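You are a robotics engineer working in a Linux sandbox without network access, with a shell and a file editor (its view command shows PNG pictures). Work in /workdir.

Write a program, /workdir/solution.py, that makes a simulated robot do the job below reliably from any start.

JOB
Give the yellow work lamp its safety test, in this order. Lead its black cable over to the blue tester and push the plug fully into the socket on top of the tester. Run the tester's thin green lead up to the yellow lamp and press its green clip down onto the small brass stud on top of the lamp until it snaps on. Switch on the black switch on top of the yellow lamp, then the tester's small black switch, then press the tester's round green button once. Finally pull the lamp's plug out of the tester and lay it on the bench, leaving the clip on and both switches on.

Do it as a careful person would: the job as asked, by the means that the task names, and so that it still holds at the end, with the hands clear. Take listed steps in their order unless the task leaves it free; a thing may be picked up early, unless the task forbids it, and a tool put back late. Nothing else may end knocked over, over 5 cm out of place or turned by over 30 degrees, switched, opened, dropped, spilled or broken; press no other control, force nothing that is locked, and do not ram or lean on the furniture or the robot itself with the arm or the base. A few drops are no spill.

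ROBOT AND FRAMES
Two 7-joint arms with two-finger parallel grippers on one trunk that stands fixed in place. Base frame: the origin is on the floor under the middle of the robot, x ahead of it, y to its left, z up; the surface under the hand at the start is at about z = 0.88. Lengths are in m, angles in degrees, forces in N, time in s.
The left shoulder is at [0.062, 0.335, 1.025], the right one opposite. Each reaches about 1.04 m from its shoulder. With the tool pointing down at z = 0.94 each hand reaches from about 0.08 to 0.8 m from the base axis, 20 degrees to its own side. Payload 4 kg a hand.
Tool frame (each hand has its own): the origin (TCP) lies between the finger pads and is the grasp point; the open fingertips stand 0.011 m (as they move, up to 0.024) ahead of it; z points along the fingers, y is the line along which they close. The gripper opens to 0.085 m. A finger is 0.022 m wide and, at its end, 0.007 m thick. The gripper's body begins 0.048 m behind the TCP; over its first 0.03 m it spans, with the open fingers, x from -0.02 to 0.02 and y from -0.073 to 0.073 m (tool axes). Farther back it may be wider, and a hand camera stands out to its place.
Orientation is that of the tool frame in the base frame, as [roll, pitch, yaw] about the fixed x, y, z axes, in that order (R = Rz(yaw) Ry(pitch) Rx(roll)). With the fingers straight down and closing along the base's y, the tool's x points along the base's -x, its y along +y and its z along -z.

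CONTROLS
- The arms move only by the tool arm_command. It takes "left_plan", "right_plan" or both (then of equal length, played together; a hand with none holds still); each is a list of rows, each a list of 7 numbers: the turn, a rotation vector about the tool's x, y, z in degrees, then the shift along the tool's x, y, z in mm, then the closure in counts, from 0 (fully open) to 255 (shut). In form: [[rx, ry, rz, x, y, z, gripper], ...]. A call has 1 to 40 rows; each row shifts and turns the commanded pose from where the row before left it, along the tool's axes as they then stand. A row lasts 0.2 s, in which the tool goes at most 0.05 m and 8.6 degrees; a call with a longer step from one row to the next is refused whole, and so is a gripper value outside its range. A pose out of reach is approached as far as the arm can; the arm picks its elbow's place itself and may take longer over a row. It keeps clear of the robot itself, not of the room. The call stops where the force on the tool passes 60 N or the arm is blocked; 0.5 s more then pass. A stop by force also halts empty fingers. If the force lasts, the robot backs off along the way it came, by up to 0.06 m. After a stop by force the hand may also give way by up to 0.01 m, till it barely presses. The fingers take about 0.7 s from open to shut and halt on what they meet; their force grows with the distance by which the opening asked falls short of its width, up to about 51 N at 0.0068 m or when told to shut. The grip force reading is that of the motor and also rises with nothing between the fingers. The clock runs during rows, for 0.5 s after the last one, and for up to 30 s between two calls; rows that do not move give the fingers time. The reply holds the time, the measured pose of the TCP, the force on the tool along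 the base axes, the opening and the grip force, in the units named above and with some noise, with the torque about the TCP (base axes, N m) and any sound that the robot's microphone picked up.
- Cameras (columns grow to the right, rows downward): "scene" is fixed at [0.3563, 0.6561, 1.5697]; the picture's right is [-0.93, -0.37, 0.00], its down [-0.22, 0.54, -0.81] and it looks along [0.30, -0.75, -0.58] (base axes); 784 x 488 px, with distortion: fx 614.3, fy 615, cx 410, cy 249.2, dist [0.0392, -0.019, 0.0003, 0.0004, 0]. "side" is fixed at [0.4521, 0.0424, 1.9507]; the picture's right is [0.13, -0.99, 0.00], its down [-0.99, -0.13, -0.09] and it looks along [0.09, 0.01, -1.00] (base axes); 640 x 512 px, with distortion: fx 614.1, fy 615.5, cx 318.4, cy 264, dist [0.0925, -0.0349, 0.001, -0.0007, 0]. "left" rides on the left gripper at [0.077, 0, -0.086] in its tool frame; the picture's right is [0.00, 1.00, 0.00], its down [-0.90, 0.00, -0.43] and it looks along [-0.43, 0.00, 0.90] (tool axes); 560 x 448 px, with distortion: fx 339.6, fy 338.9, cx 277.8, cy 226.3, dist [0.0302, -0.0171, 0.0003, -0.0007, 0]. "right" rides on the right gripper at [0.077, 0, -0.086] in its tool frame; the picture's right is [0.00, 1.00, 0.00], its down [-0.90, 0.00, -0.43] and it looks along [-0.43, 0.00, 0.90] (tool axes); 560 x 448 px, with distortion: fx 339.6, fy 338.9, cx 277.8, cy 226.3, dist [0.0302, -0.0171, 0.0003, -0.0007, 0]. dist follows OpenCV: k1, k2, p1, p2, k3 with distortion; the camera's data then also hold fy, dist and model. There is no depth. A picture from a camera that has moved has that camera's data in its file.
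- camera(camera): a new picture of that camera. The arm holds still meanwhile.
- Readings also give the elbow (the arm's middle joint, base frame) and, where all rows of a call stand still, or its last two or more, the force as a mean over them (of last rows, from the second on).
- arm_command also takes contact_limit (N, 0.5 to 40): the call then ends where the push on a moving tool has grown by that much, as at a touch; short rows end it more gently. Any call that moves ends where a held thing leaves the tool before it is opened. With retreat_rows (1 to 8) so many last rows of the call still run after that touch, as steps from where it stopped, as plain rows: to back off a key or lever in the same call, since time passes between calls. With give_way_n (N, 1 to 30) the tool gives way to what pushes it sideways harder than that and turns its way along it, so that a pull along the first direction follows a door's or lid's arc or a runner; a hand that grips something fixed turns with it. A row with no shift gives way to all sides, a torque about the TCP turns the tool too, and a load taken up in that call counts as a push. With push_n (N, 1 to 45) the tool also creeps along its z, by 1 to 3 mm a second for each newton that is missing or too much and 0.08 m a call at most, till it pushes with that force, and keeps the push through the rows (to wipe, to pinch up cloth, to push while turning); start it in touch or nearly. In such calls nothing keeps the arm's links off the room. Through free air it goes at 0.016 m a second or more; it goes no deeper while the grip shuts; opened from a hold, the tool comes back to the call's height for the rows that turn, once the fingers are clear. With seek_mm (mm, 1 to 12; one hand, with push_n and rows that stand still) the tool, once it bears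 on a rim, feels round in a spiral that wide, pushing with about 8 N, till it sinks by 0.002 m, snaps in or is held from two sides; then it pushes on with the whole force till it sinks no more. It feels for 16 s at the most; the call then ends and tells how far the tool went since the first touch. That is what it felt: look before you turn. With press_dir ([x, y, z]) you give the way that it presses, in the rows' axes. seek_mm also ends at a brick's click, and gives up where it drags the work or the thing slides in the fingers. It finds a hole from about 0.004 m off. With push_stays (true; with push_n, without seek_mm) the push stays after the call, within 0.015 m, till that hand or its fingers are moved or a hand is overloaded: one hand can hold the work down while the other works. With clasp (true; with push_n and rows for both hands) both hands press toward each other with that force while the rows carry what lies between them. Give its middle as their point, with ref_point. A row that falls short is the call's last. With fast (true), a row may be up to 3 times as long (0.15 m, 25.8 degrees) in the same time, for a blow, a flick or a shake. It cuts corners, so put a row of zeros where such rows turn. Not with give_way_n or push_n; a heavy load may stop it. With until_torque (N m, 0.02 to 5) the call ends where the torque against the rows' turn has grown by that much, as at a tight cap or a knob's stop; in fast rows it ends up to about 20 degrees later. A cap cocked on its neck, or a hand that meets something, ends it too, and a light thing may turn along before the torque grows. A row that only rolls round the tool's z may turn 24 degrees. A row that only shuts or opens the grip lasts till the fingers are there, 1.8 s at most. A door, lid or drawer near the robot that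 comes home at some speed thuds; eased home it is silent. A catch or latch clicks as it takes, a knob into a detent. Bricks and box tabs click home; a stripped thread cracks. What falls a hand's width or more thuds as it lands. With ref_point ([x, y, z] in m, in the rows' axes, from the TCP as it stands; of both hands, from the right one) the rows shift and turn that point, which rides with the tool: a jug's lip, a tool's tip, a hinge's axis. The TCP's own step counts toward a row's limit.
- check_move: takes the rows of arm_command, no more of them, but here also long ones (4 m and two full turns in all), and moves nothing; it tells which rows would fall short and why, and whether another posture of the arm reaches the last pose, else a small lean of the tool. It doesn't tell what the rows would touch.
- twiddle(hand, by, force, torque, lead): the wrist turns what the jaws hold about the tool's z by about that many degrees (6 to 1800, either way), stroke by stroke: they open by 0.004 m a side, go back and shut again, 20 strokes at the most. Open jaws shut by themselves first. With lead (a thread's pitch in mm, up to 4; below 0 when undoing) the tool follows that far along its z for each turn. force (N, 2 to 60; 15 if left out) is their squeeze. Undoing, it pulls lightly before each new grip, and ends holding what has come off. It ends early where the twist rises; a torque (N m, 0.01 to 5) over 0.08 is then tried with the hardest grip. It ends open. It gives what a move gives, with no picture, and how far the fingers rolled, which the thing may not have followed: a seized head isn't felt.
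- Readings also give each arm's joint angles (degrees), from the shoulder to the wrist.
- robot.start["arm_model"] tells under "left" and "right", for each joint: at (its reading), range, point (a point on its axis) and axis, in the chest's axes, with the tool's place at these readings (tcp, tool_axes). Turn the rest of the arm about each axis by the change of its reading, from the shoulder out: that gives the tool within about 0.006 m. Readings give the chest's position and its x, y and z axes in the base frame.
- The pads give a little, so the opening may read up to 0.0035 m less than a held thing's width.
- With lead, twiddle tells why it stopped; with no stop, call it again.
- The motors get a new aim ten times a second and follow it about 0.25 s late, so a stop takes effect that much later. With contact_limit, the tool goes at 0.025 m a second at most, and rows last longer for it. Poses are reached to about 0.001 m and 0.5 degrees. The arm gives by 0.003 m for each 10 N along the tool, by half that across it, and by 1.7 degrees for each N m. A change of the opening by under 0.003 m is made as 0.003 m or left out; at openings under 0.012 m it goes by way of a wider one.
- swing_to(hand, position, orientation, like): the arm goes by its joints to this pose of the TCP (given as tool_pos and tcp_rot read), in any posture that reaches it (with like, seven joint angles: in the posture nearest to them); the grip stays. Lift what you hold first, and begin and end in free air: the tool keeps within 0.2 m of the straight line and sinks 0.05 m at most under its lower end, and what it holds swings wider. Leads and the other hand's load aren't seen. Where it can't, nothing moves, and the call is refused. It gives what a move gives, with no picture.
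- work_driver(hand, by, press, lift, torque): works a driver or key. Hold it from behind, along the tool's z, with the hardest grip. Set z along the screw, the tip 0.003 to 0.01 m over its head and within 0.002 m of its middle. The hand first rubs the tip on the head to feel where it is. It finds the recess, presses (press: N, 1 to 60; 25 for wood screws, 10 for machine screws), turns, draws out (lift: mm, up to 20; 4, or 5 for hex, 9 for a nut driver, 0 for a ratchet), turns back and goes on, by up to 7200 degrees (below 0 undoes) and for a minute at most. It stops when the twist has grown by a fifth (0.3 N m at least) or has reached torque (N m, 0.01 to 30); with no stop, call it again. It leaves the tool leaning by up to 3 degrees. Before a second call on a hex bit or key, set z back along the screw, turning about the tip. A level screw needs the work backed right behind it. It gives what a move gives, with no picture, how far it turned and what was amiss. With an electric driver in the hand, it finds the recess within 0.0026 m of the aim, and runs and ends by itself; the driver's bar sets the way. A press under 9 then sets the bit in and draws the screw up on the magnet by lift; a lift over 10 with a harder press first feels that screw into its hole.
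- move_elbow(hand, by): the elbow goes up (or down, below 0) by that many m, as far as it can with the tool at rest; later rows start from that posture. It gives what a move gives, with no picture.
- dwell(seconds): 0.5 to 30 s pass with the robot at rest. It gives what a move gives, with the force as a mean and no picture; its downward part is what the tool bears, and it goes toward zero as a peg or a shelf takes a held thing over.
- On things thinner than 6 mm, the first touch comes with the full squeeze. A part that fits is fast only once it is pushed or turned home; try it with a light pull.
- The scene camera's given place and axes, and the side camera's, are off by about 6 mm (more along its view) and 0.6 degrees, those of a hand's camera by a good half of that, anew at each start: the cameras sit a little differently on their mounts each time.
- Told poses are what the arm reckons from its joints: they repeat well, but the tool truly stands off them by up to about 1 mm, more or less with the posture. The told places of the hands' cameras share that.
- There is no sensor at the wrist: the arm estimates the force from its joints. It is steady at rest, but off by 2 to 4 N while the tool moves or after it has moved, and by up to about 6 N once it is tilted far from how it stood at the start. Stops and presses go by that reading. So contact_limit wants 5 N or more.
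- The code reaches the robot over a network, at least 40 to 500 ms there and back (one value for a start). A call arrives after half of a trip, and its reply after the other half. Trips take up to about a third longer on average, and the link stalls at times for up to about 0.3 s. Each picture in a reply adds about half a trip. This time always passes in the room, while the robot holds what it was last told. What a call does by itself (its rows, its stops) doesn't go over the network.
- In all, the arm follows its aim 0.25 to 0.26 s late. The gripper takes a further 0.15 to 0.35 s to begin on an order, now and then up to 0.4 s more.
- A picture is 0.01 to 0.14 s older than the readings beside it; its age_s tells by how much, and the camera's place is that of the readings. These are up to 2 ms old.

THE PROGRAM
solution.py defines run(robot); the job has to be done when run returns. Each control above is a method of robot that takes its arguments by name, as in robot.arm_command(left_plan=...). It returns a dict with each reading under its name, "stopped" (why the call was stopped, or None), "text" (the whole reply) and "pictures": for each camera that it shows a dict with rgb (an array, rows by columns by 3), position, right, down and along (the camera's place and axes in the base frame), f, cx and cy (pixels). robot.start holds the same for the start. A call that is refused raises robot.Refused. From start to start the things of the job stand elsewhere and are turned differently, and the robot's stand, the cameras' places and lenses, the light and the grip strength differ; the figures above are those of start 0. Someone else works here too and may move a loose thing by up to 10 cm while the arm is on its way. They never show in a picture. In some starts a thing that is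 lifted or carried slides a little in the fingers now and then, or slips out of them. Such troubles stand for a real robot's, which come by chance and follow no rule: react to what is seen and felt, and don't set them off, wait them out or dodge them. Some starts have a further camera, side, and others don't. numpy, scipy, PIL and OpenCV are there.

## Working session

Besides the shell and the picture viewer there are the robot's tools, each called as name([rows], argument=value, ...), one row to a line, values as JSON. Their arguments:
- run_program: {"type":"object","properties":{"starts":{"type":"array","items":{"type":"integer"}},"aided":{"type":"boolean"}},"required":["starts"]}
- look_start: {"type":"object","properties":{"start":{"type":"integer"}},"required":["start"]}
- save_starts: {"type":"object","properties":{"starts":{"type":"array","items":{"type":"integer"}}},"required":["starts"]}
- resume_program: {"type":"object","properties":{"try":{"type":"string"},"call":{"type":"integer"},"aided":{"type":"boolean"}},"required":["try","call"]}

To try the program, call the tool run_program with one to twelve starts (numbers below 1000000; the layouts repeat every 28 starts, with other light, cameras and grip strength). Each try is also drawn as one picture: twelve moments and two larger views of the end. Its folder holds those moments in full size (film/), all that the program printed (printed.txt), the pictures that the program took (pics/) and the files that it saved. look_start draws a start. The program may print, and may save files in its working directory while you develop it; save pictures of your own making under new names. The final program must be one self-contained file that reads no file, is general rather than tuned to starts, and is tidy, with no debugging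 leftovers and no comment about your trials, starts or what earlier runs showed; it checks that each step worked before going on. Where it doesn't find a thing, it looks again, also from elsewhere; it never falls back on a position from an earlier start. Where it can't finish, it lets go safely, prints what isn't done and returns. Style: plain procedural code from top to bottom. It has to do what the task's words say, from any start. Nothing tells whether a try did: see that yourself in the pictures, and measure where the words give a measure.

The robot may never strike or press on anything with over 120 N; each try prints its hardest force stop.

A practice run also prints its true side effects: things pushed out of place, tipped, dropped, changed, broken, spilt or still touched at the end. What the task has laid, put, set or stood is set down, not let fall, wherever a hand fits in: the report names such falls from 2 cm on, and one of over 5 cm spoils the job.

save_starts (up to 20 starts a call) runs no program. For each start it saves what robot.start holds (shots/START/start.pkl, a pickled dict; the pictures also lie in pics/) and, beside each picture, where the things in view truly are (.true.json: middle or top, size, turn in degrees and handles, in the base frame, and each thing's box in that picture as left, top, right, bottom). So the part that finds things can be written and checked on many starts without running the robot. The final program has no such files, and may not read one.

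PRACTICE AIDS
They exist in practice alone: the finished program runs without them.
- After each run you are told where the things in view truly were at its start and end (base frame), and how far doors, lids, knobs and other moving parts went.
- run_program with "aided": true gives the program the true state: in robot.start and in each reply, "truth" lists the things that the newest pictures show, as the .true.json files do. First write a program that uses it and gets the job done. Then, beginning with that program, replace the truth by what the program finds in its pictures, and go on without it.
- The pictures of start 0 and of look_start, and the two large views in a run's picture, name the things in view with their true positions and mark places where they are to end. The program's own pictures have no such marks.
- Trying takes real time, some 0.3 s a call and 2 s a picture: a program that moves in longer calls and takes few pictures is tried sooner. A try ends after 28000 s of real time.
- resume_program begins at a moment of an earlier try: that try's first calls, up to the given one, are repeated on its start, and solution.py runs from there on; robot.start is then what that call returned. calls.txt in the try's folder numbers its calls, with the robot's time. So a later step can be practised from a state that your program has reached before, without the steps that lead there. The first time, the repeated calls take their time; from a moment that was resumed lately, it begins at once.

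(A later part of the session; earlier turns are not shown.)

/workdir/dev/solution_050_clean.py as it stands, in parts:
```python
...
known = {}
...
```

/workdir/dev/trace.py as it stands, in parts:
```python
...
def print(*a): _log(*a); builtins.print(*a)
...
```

```bash
cd /workdir && ls runs/052_start442 runs/052_start442/film | head -40; cat runs/052_start442/printed.txt; cat dev/parts/00_head.py; grep -n "def switch_is_on" -A32 dev/parts/60_find.py; cat dev/trace.py | head -80; ls dev
```

```text
runs/052_start442:
calls.txt
film
film.png
pics
printed.txt
solution.py

runs/052_start442/film:
00_0s.png
01_19s.png
02_43s.png
03_72s.png
04_93s.png
05_115s.png
06_143s.png
07_174s.png
08_210s.png
09_247s.png
10_290s.png
11_346s.png
Done: find the tester and the lamp
Done: plug the lamp into the tester
Done: snap the clip onto the stud
Done: switch the lamp on
Done: switch the tester on
Done: press the test button
Done: unplug the lamp and lay the plug on the bench
Done: see that the clip and both switches are still on
"""Safety test of the yellow work lamp, for a robot with two arms.

All lengths are in metres, angles in degrees and forces in newtons. Poses are 4 x 4 matrices in the base frame.
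"""
import itertools
import math

import cv2
import numpy as np
from scipy.optimize import least_squares
from scipy.spatial.distance import cdist
from scipy.spatial.transform import Rotation

HANDS = ("left", "right")
UP = np.array([0.0, 0.0, 1.0])
BENCH_Z = 0.88
OPEN = 0.085
WRIST_TO_TCP = 0.3095
CAMERA_PLACE = np.array([0.077, 0.0, -0.086])
CAMERA_SIGHT = np.array([-0.34, 0.0, 0.94])

# The tester's frame lies on the bench under its socket; the tester is bolted to the bench.
BENCH_TOP = ((-0.25, -0.45, -0.1), (0.335, 0.7, 0.4))
FIXTURES = {
    "tester": ((-0.082, -0.062, 0.0), (0.082, 0.202, 0.061)),
    "plate": ((-0.1, -0.08, 0.0), (0.1, 0.222, 0.008)),
    "socket": ((-0.043, -0.043, 0.0), (0.043, 0.043, 0.097)),
    "tester switch": ((-0.05, 0.15, 0.0), (-0.01, 0.17, 0.082)),
    "button": ((-0.043, 0.092, 0.0), (-0.017, 0.118, 0.07)),
    "wall": ((0.335, -2.0, 0.0), (0.6, 1.0, 1.0)),
    "shelf": ((0.104, -2.0, 0.537), (0.6, 0.72, 0.8)),
    "free outlet": ((0.295, 0.247, 0.112), (0.4, 0.343, 0.208)),
    "tester's outlet": ((0.265, -0.025, 0.09), (0.4, 0.075, 0.208)),
    "lamp's outlet": ((0.265, 0.515, 0.09), (0.4, 0.615, 0.208)),
    "heat gun": ((-0.125, -0.48, 0.0), (0.2, -0.345, 0.37)),
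    "heat gun's lead": ((0.15, -0.42, 0.0), (0.4, -0.165, 0.26)),
}

# A lamp's frame lies on the bench under its middle; x points to the stud, y to its back.
LAMP_PARTS = {
    "head": ((-0.061, -0.026, 0.0), (0.061, 0.026, 0.17)),
    "yoke": ((-0.08, -0.016, 0.0), (0.08, 0.016, 0.135)),
    "foot": ((-0.07, -0.052, 0.0), (0.07, 0.052, 0.014)),
    "switch": ((-0.008, -0.016, 0.17), (0.008, 0.016, 0.193)),
}

# What each switch sits on.
CASES = {"lamp": "lamp head", "tester": "tester"}

# The plug's frame lies in the middle of its body; the pins point along -z and the cable leaves along -y.
PLUG_HALF = np.array([0.0177, 0.0197, 0.0134])
PIN_TIPS = np.array([[-0.0095, 0, -0.031], [0.0095, 0, -0.031]])

# Places in the frames of the tester and of the lamp.
SOCKET = np.array([0.0, 0.0, 0.097])
PLUG_HOME = np.array([0.0, 0.0, 0.109])
BUTTON = np.array([-0.03, 0.105, 0.068])
DISPLAY = np.array([0.04, 0.125, 0.062])
TESTER_PIVOT = np.array([-0.03, 0.16, 0.061])
LEAD_START = np.array([-0.05, 0.21, 0.03])
LAMP_PIVOT = np.array([0.0, 0.0, 0.171])
STUD = np.array([0.04, 0.0, 0.172])
CLIP_HOME = np.array([0.04, 0.0, 0.191])

# Poses of the left hand for a look over the whole bench (position, heading, tilt); the right hand mirrors them.
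SURVEY = (((0.45, 0.23, 1.19), 80, 15), ((0.45, 0.2, 1.21), 0, 10),
          ((0.5, 0.19, 1.25), -30, 35), ((0.45, 0.25, 1.27), -10, 52))

known = {}
418:def switch_is_on(view, pivot, presumed=False):
419-    """Whether a lever shows on its on side; where it shows on neither, the answer is as presumed."""
420-    off, on = (fit([view], SHAPES["switch"], pivot @ frame(turn((1, 0, 0), lean)), (0.001,) * 3 + (2,) * 3, (4, 2))[1]
421-               for lean in (30, -30))
422-    return on > off if max(on, off) > 0.2 else presumed


# ---- development tracing
import warnings; warnings.simplefilter("ignore")
import pickle, time as _time, builtins, traceback
_LINES = []
def _log(*a): _LINES.append(" ".join(map(str, a)))
def print(*a): _log(*a); builtins.print(*a)
LOG = {"views": [], "depth": 0}
def _short(x):
    if isinstance(x, np.ndarray) and x.shape == (4, 4):
        return f"[{np.round(x[:3, 3] * 1000, 1).tolist()} {np.round(Rotation.from_matrix(x[:3, :3]).as_euler('xyz', degrees=True), 1).tolist()}]"
    if isinstance(x, np.ndarray): return str(np.round(x, 3).tolist()) if x.size < 7 else f"arr{x.shape}"
    if isinstance(x, dict): return f"v{x.get('id')}" if 'rgb' in x else 'dict'
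    if isinstance(x, (list, tuple)): return "(" + ",".join(_short(y) for y in x[:3]) + (f"..{len(x)})" if len(x) > 3 else ")")
    if isinstance(x, float): return f"{x:.3f}"
    return 'fn' if callable(x) else str(x)
def _say(*a): _log(f"{known['reading']['time_s']:6.1f}", "  " * LOG["depth"], *a)
def _wrap(name, enter=True):
    f = globals()[name]
    def g(*a, **k):
        if enter: _say(name, *[_short(x) for x in a]); LOG["depth"] += 1
        t = _time.process_time()
        try: r = f(*a, **k)
        finally:
            if enter: LOG["depth"] -= 1
        if not (name == 'fit' and LOG.get('quiet')):
            _say(name, *([] if enter else [_short(x) for x in a if not (isinstance(x, tuple) and len(x) in (3, 6))][:3]), "->", _short(r), *([f"cpu {_time.process_time() - t:.1f}"] if _time.process_time() - t > 0.5 else []))
        return r
    globals()[name] = g
_pose_in = pose_in
def pose_in(*a):
    LOG['quiet'] = True
    try: return _pose_in(*a)
    finally: LOG['quiet'] = False
for _n in "nudge spread_cable bring_in_low check_hold swing_elbow_in close_on still_set pull_plug map_cable survey find_tester find_lamp find_loose check_lamp take_hold lay_down insert_plug push_plug_home snap_clip push_lever look_at_switch turn_lever lead_round_lamp switch_on run_test press_on_plug put_away unplug".split(): _wrap(_n)
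for _n in "best_find fit pose_in likely_places plan_carry best_goal switch_is_on socket_is_filled clip_is_on stud_evidence cable_near travel settle_at".split(): _wrap(_n, False)
_mw = measure_winding
def measure_winding(views):
    _mw(views); _say('WINDING', round(known['winding']))
_move = move
def move(hand, *poses, **k):
    q = joints(hand)[None]; a = arm_chain(hand, q)[0][0]
    if len(poses) == 3 and 'contact_limit' not in k:
        for p in poses:
            for g in between(a, p, np.arange(1, 16) / 15): q = step_joints(hand, q, g[None], 3)
            a = p
    r = _move(hand, *poses, **k)
    if len(poses) == 3 and 'contact_limit' not in k:
        e = np.linalg.norm(arm_chain(hand, q)[1][0, 3] - arm_chain(hand, joints(hand)[None])[1][0, 3])
        if e > 0.03: _say('ELBOW OFF', round(e, 3), 'predicted', np.round(q[0]).astype(int).tolist())
    return r
_display = display
def display(hand):
    d = _display(hand); _say('display', round(float(d @ LOG.get('d', d)), 2)); LOG['d'] = d; return d
class _Spy:
    def __init__(self, robot): self.r = robot; self.Refused = robot.Refused; self.start = robot.start; self.n = 0
    def __getattr__(self, name):
        def call(**k):
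            self.n += 1
            r = getattr(self.r, name)(**k)
            if name == 'camera':
                LOG['truth'] = r.get('truth', []); return r
            hs = [h for h in HANDS if h + '_plan' in k or k.get('hand') == h] or ['left']; h = hs[0]
            extra = [l[:60] for l in r['text'].split('\n') if l and not l.startswith(('left_', 'right_', 'left joints', 'right joints', 'chest', 'time_s', 'stops so'))]
            _log(f"{r['time_s']:6.1f}", "  " * LOG["depth"], f"#{self.n}", name[:5], ''.join(x[0].upper() for x in hs), len(k.get(h + '_plan', [])), {a: b for a, b in k.items() if a in ('push_n', 'seek_mm', 'contact_limit')} or '',
                  np.round(np.array(r[h + '_tool_pos']) * 1000, 1).tolist(), r[h + '_tcp_rot'], 'q', np.round(r[h + '_joint angles']).astype(int).tolist(), 'F', r[h + '_wrist_force'], 'w', r[h + '_width'], extra or '')
            return r
        return call
_take_picture = take_picture
def take_picture(camera):
    v = _take_picture(camera); v['id'] = known['robot'].n; v['truth'] = LOG.get('truth'); LOG['views'].append(v)
    ts = [f"{t['name'].split()[-1]} {t['centre']} y{t.get('yaw')} t{t.get('tilt')}" for t in v['truth'] or [] if t['name'] in ('yellow task lamp plug', 'green earth clip', 'yellow task lamp')]
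    _say(f"#{v['id']} pic", camera, *(ts if LOG['depth'] != 1 or 'tester' in known else []))
    return v
_run = run
def run(robot):
    try: _run(_Spy(robot))
    finally:
        open('trace.txt', 'w').write("\n".join(_LINES) + "\n")
aimerr.py
base.py
build.sh
cf.py
clipsum.py
dbg.py
ed.py
fake.py
feval.py
fset.py
geo.py
grips.py
k1.py
k2.py
lampmove.py
lg.sh
lib.py
mkres.py
mkres2.py
model0.py
mont.py
mv.py
off.py
parts
parts_013
parts_016
parts_017
parts_029
parts_031
parts_033
parts_035
parts_036
parts_037
parts_043
parts_050
pm.py
pushes.py
res.sh
rv.py
sec.sh
solution_044_clean.py
solution_050_clean.py
story.py
summ.py
swstat.py
t1.py
t2.py
t3.py
t_ik.py
trace.py
w1.py
w2.py
w3.py
w4.py
w5.py
wf.py
x_base.py
x_collect.py
x_drop.py
x_exp.py
x_film.py
x_limit.py
x_mech.py
x_plug.py
x_pull.py
x_push.py
x_state.py
x_sw.py
x_tog.py
```

```bash
cd /workdir && cat dev/parts/30_room.py
```

```text
# ---------------------------------------------------------------- what the arms must keep off

def named_boxes():
    """Boxes round the furniture and round the things found so far, with some room to spare."""
    boxes = {"bench": box(frame(), (0.24, -2, 0.7), (1.2, 0.7, BENCH_Z)),
             "trunk": box(frame(), (-0.2, -0.42, 0.7), (0.17, 0.42, 0.9))}
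    if "tester" in known:
        for name, (low, high) in FIXTURES.items():
            boxes[name] = box(known["tester"], low, high)
    for name in ("lamp", "other lamp"):
        if name in known:
            spare = 0.0 if name == "lamp" else 0.012
            for part, (low, high) in LAMP_PARTS.items():
                boxes[f"{name} {part}"] = box(known[name], np.array(low) - spare, np.array(high) + spare)
    if "clip" in known:
        boxes["clip"] = box(known["clip"], (-0.01, -0.01, -0.017), (0.01, 0.01, 0.017))
    if "plug" in known:
        boxes["plug"] = box(known["plug"], -PLUG_HALF - 0.002, PLUG_HALF + 0.002)
    return boxes


def obstacles(leave_out=()):
    return [obstacle for name, obstacle in named_boxes().items() if name not in leave_out]


def boxes_of(*words):
    return [obstacle for name, obstacle in named_boxes().items() if name.endswith(words)]


def room_at(points, boxes):
    return np.min([box_distance(obstacle, points) for obstacle in boxes], axis=0)


def clearance(hand, angles, width, load=None, leave_out=()):
    """Least room between the arm and anything else for a stack of postures; negative past a joint's limit.

    A joint that is at its limit now may stay there, but go no farther.
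    """
    tool, points, _ = arm_chain(hand, angles)
    centres, radii = arm_balls(tool, points, width, load)
    room = (room_at(centres, obstacles(leave_out)) - radii).min(axis=1)
    if "other arm" not in leave_out:
        other = other_hand(hand)
        other_tool, other_points, _ = arm_chain(other, joints(other)[None])
        other_centres, other_radii = arm_balls(other_tool, other_points, OPEN)
        big = other_radii > 0.012
        gaps = cdist(centres.reshape(-1, 3), other_centres[0, big]) - other_radii[big]
        room = np.minimum(room, (gaps.min(axis=1).reshape(len(angles), -1) - radii).min(axis=1) - 0.025)
    limits = np.array(known["model"][hand]["range"]) + [3, -3]
    limits[3, 0] = 16.0
    low, high = np.minimum(limits[:, 0], joints(hand) - 0.3), np.maximum(limits[:, 1], joints(hand) + 0.3)
    outside = ((angles < low) | (angles > high)).any(axis=1)
    return np.where(outside, -1.0, room)


def awkwardness(hand, poses, width, load=None, leave_out=()):
    """A cost for each of these tool poses with the elbow up; infinite where it is blocked or out of reach."""
    cost = np.full(len(poses), np.inf)
    wrist = poses[:, :3, 3] - WRIST_TO_TCP * poses[:, :3, 2]
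    near = np.flatnonzero((np.linalg.norm(wrist - shoulder(hand), axis=1) < 0.725) & (poses[:, 2, 2] < 0.3))
    if len(near):
        angles = elbow_up(hand, poses[near])
        room = clearance(hand, angles, width, load, leave_out)
        fine = np.abs(pose_error(arm_chain(hand, angles)[0], poses[near])).max(axis=1) < 0.001
        fine &= (np.abs(angles[:, 5]) > 12) & (room > 0.001)
        strains = [1 - room / 0.025, 1.5 - angles[:, 3] / 35, angles[:, 3] / 15 - 7.3, np.abs(angles[:, 4]) / 50 - 0.7,
                   np.minimum(1.8 - angles[:, 5] / 22, 1.9), np.abs(angles[:, 6]) / 50 - 2]
        cost[near[fine]] = (np.maximum(strains, 0) ** 2).sum(axis=0)[fine]
    return cost


def effort(hand, poses):
    """A cost for the leverage that an upright push or pull at these tool poses has on shoulder and wrist."""
    reach = np.linalg.norm(poses[:, :2, 3] - shoulder(hand)[:2], axis=1)
    return (reach / 0.6) ** 4 + 4 * (1 - poses[:, 2, 2] ** 2) ** 2


def trace(hand, routes, width, load=None, leave_out=()):
    """Plays routes (lists of poses from the present one on) on the model; gives a cost each, infinite if blocked."""
    routes = np.asarray(routes)
    angles = np.tile(joints(hand), (len(routes), 1))
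    first = arm_chain(hand, angles[:1])[0][0]
    least = min(0.001, clearance(hand, angles[:1], width, load, leave_out)[0] - 0.001)
    cost, alive, behind = np.zeros(len(routes)), np.arange(len(routes)), np.tile(first, (len(routes), 1, 1))
    for leg in range(routes.shape[1]):
        error = pose_error(behind, routes[:, leg])
        length = np.linalg.norm(error[:, :3], axis=1) + 0.15 * np.linalg.norm(error[:, 3:], axis=1)
        steps = int(length[alive].max() / 0.02) + 1
        for goal in between(behind, routes[:, leg], np.arange(1, steps + 1) / steps):
            moved = step_joints(hand, angles[alive], goal[alive], 3)
            room = clearance(hand, moved, width, load, leave_out)
            tool, points, _ = arm_chain(hand, moved)
            fine = np.abs(pose_error(tool, goal[alive])).max(axis=1) < 0.002
            swing = np.abs(moved - angles[alive]).max(axis=1)
            cramped = np.clip(1 - room / 0.04, 0, 1) ** 2 + np.clip(1 - moved[:, 3] / 30, 0, 1)
            cramped += np.clip(1 - np.abs(moved[:, 5]) / 25, 0, 1) + (elbow_aside(points) / 0.25) ** 2
            cost[alive] += length[alive] / steps * (1 + 6 * cramped) + 0.002 * swing
            angles[alive] = moved
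            alive = alive[fine & (room > least) & (swing < 25)]
            if not len(alive):
                return np.full(len(routes), np.inf)
        behind = routes[:, leg]
    return np.where(np.isin(np.arange(len(routes)), alive), cost, np.inf)


def detours(hand, goal, count, spread):
    """Routes to goal over two poses on the way, scattered round the straight way and round the joints' way."""
    start, random = aim(hand), known["random"]
    shares = np.array([[1 / 3], [2 / 3]])
    by_joints = arm_chain(hand, joints(hand) * (1 - shares) + elbow_up(hand, goal[None]) * shares)[0]
    ways = [np.array(between(start, goal, shares[:, 0])), by_joints]
    routes = [[*way, goal] for way in ways]
    for index in range(count):
        size = spread * random.uniform(0.15, 1)
        common = random.normal(0, 0.08, 3) + [-0.03, 0, 0.08]
        vias = []
        for via, end in zip(ways[index % 2], (start, goal)):
            near_end = via[:3, 3] + random.uniform(0, 1) * (end[:3, 3] - via[:3, 3])
            spin = Rotation.from_rotvec(size * random.normal(0, 0.25, 3)).as_matrix()
            vias.append(frame(spin @ via[:3, :3], near_end + size * (common + random.normal(0, 0.04, 3))))
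        routes.append([*vias, goal])
    return np.array(routes)
```

```bash
cd /workdir && python3 - <<'E'
from PIL import Image
import glob
fs=['runs/052_start442/pics/'+f for f in ('174_right.png','177_right.png','180_right.png','184_left.png')]
ims=[Image.open(f).convert('RGB') for f in fs]
last=Image.open('runs/052_start442/film/11_346s.png').convert('RGB')
print(last.size)
W=Image.new('RGB',(1680,900))
for i,im in enumerate(ims[:3]): W.paste(im,(560*i,0))
W.paste(ims[3],(0,450)); W.paste(last.resize((int(last.width*448/last.height),448)),(560,450))
W.save('/tmp/a.png')
E
ls runs/051_start435/pics | tr '\n' ' '; cat dev/x_film.py; cat dev/x_tog.py | head -30
```

```text
(640, 400)
000_left.json 000_left.png 000_right.json 000_right.png 000_scene.json 000_scene.png 000_side.json 000_side.png 006_scene.json 006_scene.png 007_side.json 007_side.png 009_left.json 009_left.png 010_right.json 010_right.png 013_left.json 013_left.png 014_right.json 014_right.png 016_left.json 016_left.png 017_right.json 017_right.png 020_left.json 020_left.png 021_right.json 021_right.png 025_left.json 025_left.png 028_left.json 028_left.png 031_left.json 031_left.png 052_scene.json 052_scene.png 053_side.json 053_side.png 055_left.json 055_left.png 056_right.json 056_right.png 059_left.json 059_left.png 060_right.json 060_right.png 062_left.json 062_left.png 063_right.json 063_right.png 065_left.json 065_left.png 067_right.json 067_right.png 071_right.json 071_right.png 074_right.json 074_right.png 082_left.json 082_left.png 084_left.json 084_left.png 091_right.json 091_right.png 100_right.json 100_right.png 105_left.json 105_left.png 106_right.json 106_right.png 119_left.json 119_left.png 120_right.json 120_right.png 126_left.json 126_left.png 128_left.json 128_left.png 130_left.json 130_left.png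 132_left.json 132_left.png 135_left.json 135_left.png 138_left.json 138_left.png 146_left.json 146_left.png 151_left.json 151_left.png 160_left.json 160_left.png 163_left.json 163_left.png 170_left.json 170_left.png 172_left.json 172_left.png 175_left.json 175_left.png 177_left.json 177_left.png 180_left.json 180_left.png 186_left.json 186_left.png 196_right.json 196_right.png 198_right.json 198_right.png 203_right.json 203_right.png 205_right.json 205_right.png 214_right.json 214_right.png 221_right.json 221_right.png 231_right.json 231_right.png 234_right.json 234_right.png 237_right.json 237_right.png 243_left.json 243_left.png 

# ---- development: film the cable while the plug is held
_send = send
def _snap():
    for c in known["fixed cameras"]: take_picture(c)
def send(hand, rows, **options):
    if options or known.get("held") != "plug" or not (holds(hand) or known.get("was")):
        known["was"] = False
        return _send(hand, rows, **options)
    known["was"] = holds(hand) or len(rows) == 1
    n = max(1, round(len(rows) / 5))
    for part in np.array_split(np.array(rows), n):
        if not _send(hand, list(part)): return False
        if len(rows) > 3: _snap()
    return True
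def clip_on(): return False

import pickle
def look(h):
    r = known["robot"].camera(camera=h)
    if r.get("truth"): known["truth"] = r["truth"] + known["truth"]
def show(*names):
    for n in names:
        t = T(n); print('   ', n, {k: t.get(k) for k in ('centre', 'yaw', 'tilt', 'now') if k in t})
def strokes(pivot, around, pitch, sign):
    corners = [(x, y, 0.0238) for x in (-0.011, 0.011) for y in (-0.015, 0.015)]
    rot = turn(UP, around) @ turn([0, 1, 0], pitch) @ np.diag([1., -1, -1])
    for r in np.arange(0.011, 0.022, 0.001):
        grip = backed(frame(rot, (0, 0, r)), 0.017)
        st = [frame(turn([1, 0, 0], sign * (30 - a))) @ grip for a in (0, 15, 30, 45)]
        if min(placed(p, corners)[:, 2].min() for p in st) > 0.0005: return [pivot @ p for p in st], r
def run(robot):
    begin(robot, MODEL)
    look('scene'); truth_frames(); h = 'left'
    known['closure'][h] = 135
    known['clip'] = frame(position=T('green earth clip')['centre'])
    sign = 1
    for wants in ((90, 270), (0, 180), (45, 225), (135, 315)):
        look('scene'); truth_frames()
        sw = T('yellow task lamp switch'); sign = 1 if sw['now'] < 30 else -1
        pivot = frame(turn(UP, bearing(-np.array(sw['axis']))), sw['pivot'])
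        best = None
        for around in wants:
            for pitch in range(-60, 61, 10):
                out = strokes(pivot, around, pitch, sign)
                if not out: continue
```

View /tmp/a.png

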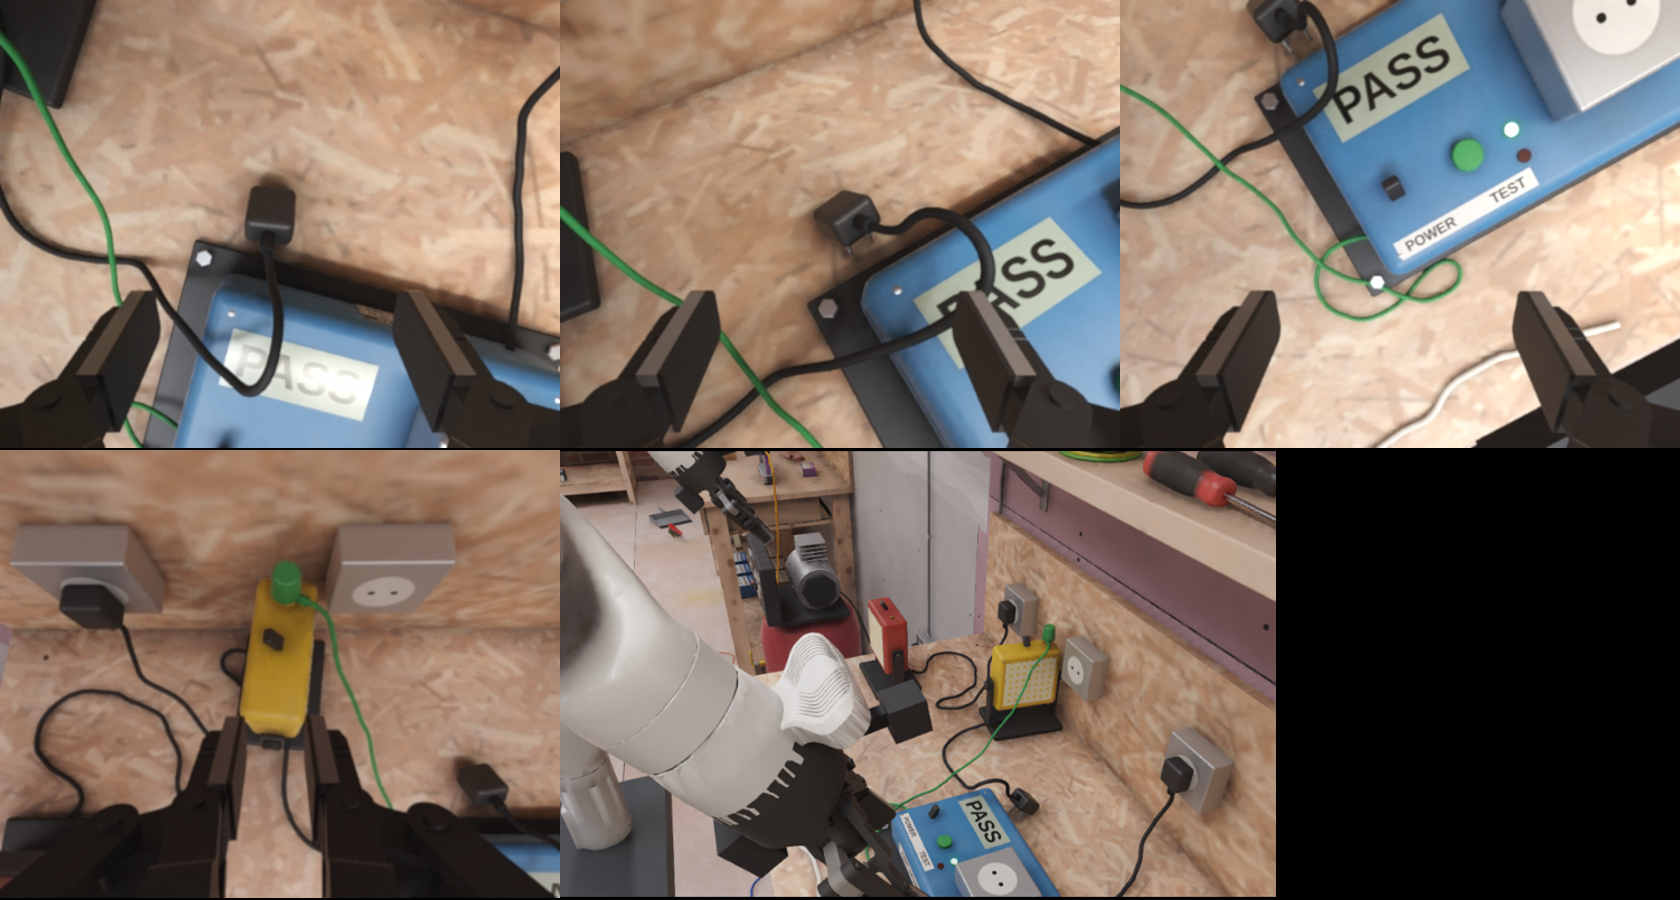

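```bash
cd /workdir && for d in runs/*_start*; do s=${d##*start}; if [ $((s % 28)) -eq 15 ]; then echo $d $(tail -1 $d/calls.txt | cut -c1-60) $(ls $d | tr '\n' ' '); fi; done; head -12 runs/051_start435/calls.txt | cut -c1-220; cat /tmp/span.py; cat /tmp/early.py
```

```text
runs/012_start15 52 98.5 s swing_to calls.txt film film.png pics printed.txt solution.py views.pkl
runs/013_start15 49 92.7 s swing_to calls.txt film film.png pics printed.txt solution.py trace.txt views.pkl
runs/016_start15 301 586.1 s swing_to calls.txt film film.png pics printed.txt solution.py trace.txt views.pkl
runs/028_start43 135 268.8 s swing_to calls.txt film film.png pics printed.txt solution.py trace.txt views.pkl
runs/029_start71 253 671.5 s arm_command calls.txt film film.png pics printed.txt solution.py trace.txt views.pkl
runs/035_start127 186 365.7 s arm_command calls.txt film film.png pics printed.txt solution.py trace.txt views.pkl
runs/036_start155 186 382.8 s arm_command calls.txt film film.png pics printed.txt solution.py trace.txt views.pkl
runs/037_start183 101 219.7 s arm_command calls.txt film film.png pics printed.txt solution.py trace.txt views.pkl
runs/044_start379 190 419.0 s arm_command calls.txt film film.png pics printed.txt solution.py
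runs/045_start379 275 585.6 s arm_command calls.txt film film.png pics printed.txt solution.py trace.txt views.pkl
runs/051_start435 209 423.3 s arm_command calls.txt film film.png pics printed.txt solution.py
runs/053_start435 82 164.0 s camera calls.txt film film.png pics printed.txt solution.py
runs/054_start435 83 170.6 s camera calls.txt film film.png pics printed.txt solution.py
1 1.5 s arm_command
2 9.2 s swing_to
3 17.2 s swing_to
4 17.4 s camera
5 17.7 s camera
6 21.1 s arm_command
7 21.3 s camera
8 21.6 s camera
9 24.9 s arm_command
10 25.1 s camera
11 25.4 s camera
12 27.5 s arm_command
import sys,glob,os
from PIL import Image, ImageDraw
out=sys.argv[1]; cells=[]
for spec in sys.argv[2:]:
    run,a,b=spec.split(':'); d='runs/'+run
    cams=[l.split() for l in open(d+'/calls.txt') if l[0].isdigit() and l.split()[3]=='camera']
    pics=[p for p in sorted(glob.glob(d+'/pics/*.png')) if not os.path.basename(p).startswith('000')]
    sel=[(float(c[1]),p) for c,p in zip(cams,pics) if float(a)<=float(c[1])<=float(b)]
    surveys=[t for t,p in sel if 'scene' in p]
    cells+=[(run[-3:],t,p) for t,p in sel if 'scene' in p or not any(0<=t-s<16 for s in surveys)]
W,H,C=200,160,8
sheet=Image.new('RGB',(W*C,H*-(-len(cells)//C)))
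for i,(r,t,p) in enumerate(cells):
    im=Image.open(p).convert('RGB').resize((W,H),Image.LANCZOS); D=ImageDraw.Draw(im); D.rectangle((0,0,92,12),fill=0); D.text((2,0),f'{r} {t:.0f}s {os.path.basename(p)[4:-4]}',fill=(0,255,255))
    sheet.paste(im,(i%C*W,i//C*H))
sheet.save(out); print(len(cells))
"""For each run: the times of the pictures whose display matches READY and PASS."""
import glob,json,sys,os,numpy as np,cv2
TX={0:.6,1:.65,2:.55,3:.55,4:.55,5:.55,6:.65,7:.55,8:.65,9:.65,10:.6,11:.65,12:.55,13:.55,14:.65,15:.6,16:.65,17:.55,18:.65,19:.55,20:.55,21:.55,22:.6,23:.6,24:.6,25:.65,26:.55,27:.6}
TY={k:-.195 for k in TX}; TY.update({k:-.245 for k in (5,10,11,14,15,20,25,26)}); TY.update({4:-.145,12:-.145})
sys.path.insert(0,'/workdir/dev'); import solution_050_clean as S
def crop(p,L,m=0):
    j=json.load(open(p[:-4]+'.json')); v={**j,'pose':S.frame(S.unit([j['right'],j['down'],j['along']]).T,j['position'])}
    xs=np.arange(16+m,-16-m-1,-1)*1e-3; ys=np.arange(45+m,-45-m-1,-1)*1e-3
    pts=np.stack([*np.meshgrid(xs,ys,indexing='ij'),np.zeros((len(xs),len(ys)))],-1)+S.DISPLAY+[TX[L],TY[L],S.BENCH_Z]
    px=S.project(v,pts)
    if ((pts[0,0]-j['position'])@j['along'])<0.03: return None
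    im=cv2.imread(p)
    if not(0<=px[len(xs)//2,len(ys)//2,0]<im.shape[1] and -10<=px[len(xs)//2,len(ys)//2,1]<im.shape[0]): return None
    return cv2.GaussianBlur(S.sample(cv2.GaussianBlur(im[...,1],(0,0),1),px),(0,0),1.2)
def pics(d):
    cams=[float(l.split()[1]) for l in open(d+'/calls.txt') if l[0].isdigit() and l.split()[3]=='camera']
    ps=[p for p in sorted(glob.glob(d+'/pics/*.png')) if not os.path.basename(p).startswith('000')]
    return list(zip(cams,ps))
ref=dict((round(t),p) for t,p in pics('/workdir/runs/051_start431'))
T={'READY':crop(ref[201],11)[4:-4,4:-4],'TEST':crop(ref[206],11)[4:-4,4:-4],'PASS':crop(ref[209],11)[4:-4,4:-4]}
for d in sys.argv[1:]:
    if not os.path.exists(d+'/calls.txt') or 'Done: press the test' not in open(d+'/printed.txt').read(): print(d[5:],'(no test)'); continue
    L=int(d.split('start')[1])%28; seen={k:[] for k in T}; blank=[]
    for t,p in pics(d):
        c=crop(p,L,8)
        if c is None: continue
        sc={k:cv2.matchTemplate(c,T[k],cv2.TM_CCOEFF_NORMED).max() for k in T}; k=max(sc,key=sc.get)
        if sc[k]>0.6 and c[12:-12,12:-12].std()>6: seen[k].append(round(t))
        elif c[14:-14,14:-14].std()<4 and c[14:-14,14:-14].mean()>90: blank.append(round(t))
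    end=min(seen['TEST']+seen['PASS']+[9999]); first=min(seen['READY']+[9999])
    print(d[5:],'EARLY' if end-first>22 else 'ok','blank',max([b for b in blank if b<first]+[-1]),'ready',first,'test',end)
```

```bash
cd /workdir && python3 - <<'E'
from PIL import Image
d='runs/051_start435/pics/'
fs=['007_side','053_side','052_scene','025_left','067_right','082_left']
W=Image.new('RGB',(1920,1024))
for i,f in enumerate(fs):
    im=Image.open(d+f+'.png').convert('RGB'); im.thumbnail((640,512)); W.paste(im,(640*(i%3),512*(i//3)))
W.save('/tmp/a.png')
E
```

```text
(no output)
```

View /tmp/a.png

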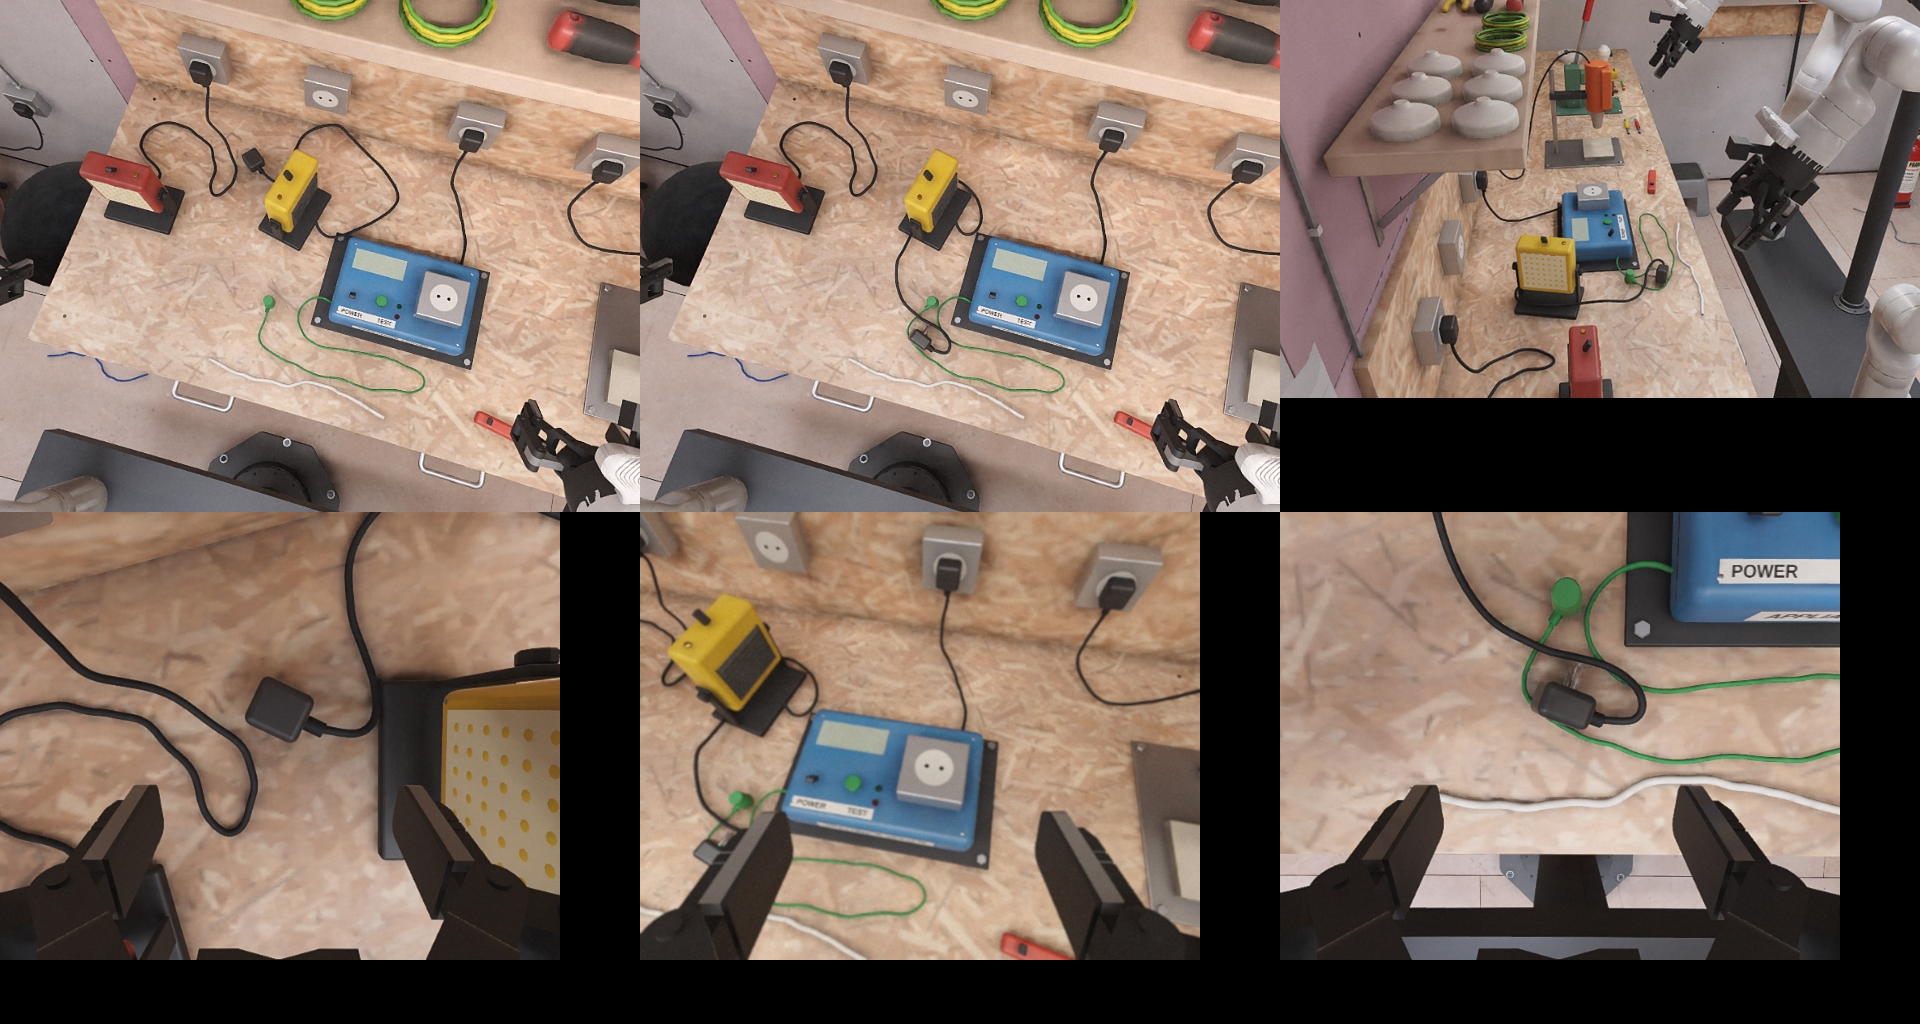

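```bash
cd /workdir && cat dev/build.sh; cat > dev/x_dump.py <<'E'

# ---- development: save the state at the first carry of the plug and stop
class _Stop(Exception): pass
def lead_round_lamp(hand, goal):
    pickle.dump(({k: v for k, v in known.items() if k not in ("robot", "survey")}, hand, goal), open("state.pkl", "wb"))
    raise ValueError("stop")
def clear_away(): pass
E
dev/build.sh dev/trace.py dev/x_dump.py; for r in runs/0{35,36,37,45,46,47,48,49}_*; do [ -f $r/trace.txt ] && awk -v r=$r '/lead_round_lamp .*->/{ if (prev ~ /lead_round_lamp/) n++; else m++ } {prev=$0} END{printf "%s L%d direct=%d via=%d\n", r, substr(r,index(r,"start")+5)%28, n, m}' $r/trace.txt; done | sort -k2,2V | column -c 200
```

```text
#!/bin/bash
cd /workdir
cat dev/parts/*.py "$@" > solution.py
python3 -m py_compile solution.py && wc -l solution.py
2224 solution.pybash: column: command not found
```

run_program(starts=[435])

```text
start 435: the program ran to its end; ended at 61 s after 28 calls; force stops 0; side effects: task lamp plug is still touched; picture: runs/055_start435/film.png
truly, at the start (base frame, m): yellow task lamp plug middle [0.796, 0.187, 0.902], turned -40.0 degrees; test outlet on top of the appliance tester middle [0.6, -0.245, 0.958], turned 90.0 degrees; yellow task lamp middle [0.718, 0.075, 0.967], turned 167.0 degrees; yellow task lamp switch middle [0.719, 0.08, 1.06], turned to -0.0 degrees (shut 0.0, open 60.0); appliance tester power switch middle [0.565, -0.085, 0.95], turned to -0.0 degrees (shut 0.0, open 60.0); appliance tester test button middle [0.57, -0.14, 0.944], slid to -0.0 (shut 0.0, open 0.004); red task lamp switch middle [0.645, 0.38, 1.06], turned to -0.0 degrees (shut 0.0, open 60.0); red task lamp middle [0.65, 0.38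, 0.967], turned -90.0 degrees; green earth clip middle [0.52, 0.07, 0.897], turned -90.0 degrees; earth test lead middle [0.459, -0.084, 0.883]; white flex offcut middle [0.382, -0.025, 0.883]; electrician bench first drawer middle [0.526, 0.159, 0.762], slid to 0.0 (shut 0.0, open 0.34); voltage pen switch middle [0.417, -0.383, 0.908], turned to -0.0 degrees (shut 0.0, open 60.0)
truly, at the end (base frame, m): yellow task lamp plug middle [0.784, 0.197, 0.952], turned -40.0 degrees; test outlet on top of the appliance tester middle [0.6, -0.245, 0.958], turned 90.0 degrees; yellow task lamp middle [0.718, 0.075, 0.967], turned 167.0 degrees; yellow task lamp switch middle [0.719, 0.08, 1.06], turned to -0.0 degrees (shut 0.0, open 60.0); appliance tester power switch middle [0.565, -0.085, 0.95], turned to -0.0 degrees (shut 0.0, open 60.0); appliance tester test button middle [0.57, -0.14, 0.944], slid to -0.0 (shut 0.0, open 0.004); red task lamp lead middle [0.797, 0.318, 0.899]; red task lamp plug middle [0.891, 0.3, 1.04], turned -90.0 degrees; yellow task lamp lead middle [0.809, 0.013, 0.901]; red task lamp middle [0.65, 0.38, 0.967], turned -90.0 degrees; red task lamp switch middle [0.645, 0.38, 1.06], turned to -0.0 degrees (shut 0.0, open 60.0); green earth clip middle [0.52, 0.07, 0.897], turned -90.0 degrees; electrician bench first drawer middle [0.526, 0.159, 0.762], slid to 0.0 (shut 0.0, open 0.34); heat gun dial middle [0.505, -0.65, 1.095], turned to 0.0 degrees (shut 0.0, open 120.0); voltage pen switch middle [0.417, -0.383, 0.908], turned to -0.0 degrees (shut 0.0, open 60.0); voltage pen middle [0.407, -0.435, 0.891], turned 170.0 degrees
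truly, parts that move: yellow task lamp switch turns from 0 (shut) to 60 (open) degrees: -0 at the start, -0 to -0 on the way, -0 at the end; appliance tester power switch turns from 0 (shut) to 60 (open) degrees: -0 at the start, -0 to -0 on the way, -0 at the end; appliance tester test button slides from 0 (shut) to 4 (open) mm: -0 at the start, -0 to -0 on the way, -0 at the end; red task lamp switch turns from 0 (shut) to 60 (open) degrees: -0 at the start, -0 to -0 on the way, -0 at the end; electrician bench first drawer slides from 0 (shut) to 340 (open) mm: 0 at the start, 0 to 0 on the way, 0 at the end; voltage pen switch turns from 0 (shut) to 60 (open) degrees: -0 at the start, -0 to -0 on the way, -0 at the end; heat gun dial turns from 0 (shut) to 120 (open) degrees: 0 at the start, 0 to 0 on the way, 0 at the end
Done: find the tester and the lamp
Giving up: ValueError('stop')
Not done: plug the lamp into the tester
Not done: snap the clip onto the stud
Not done: switch the lamp on
Not done: switch the tester on
Not done: press the test button
Not done: unplug the lamp and lay the plug on the bench
Not done: see that the clip and both switches are still on
```

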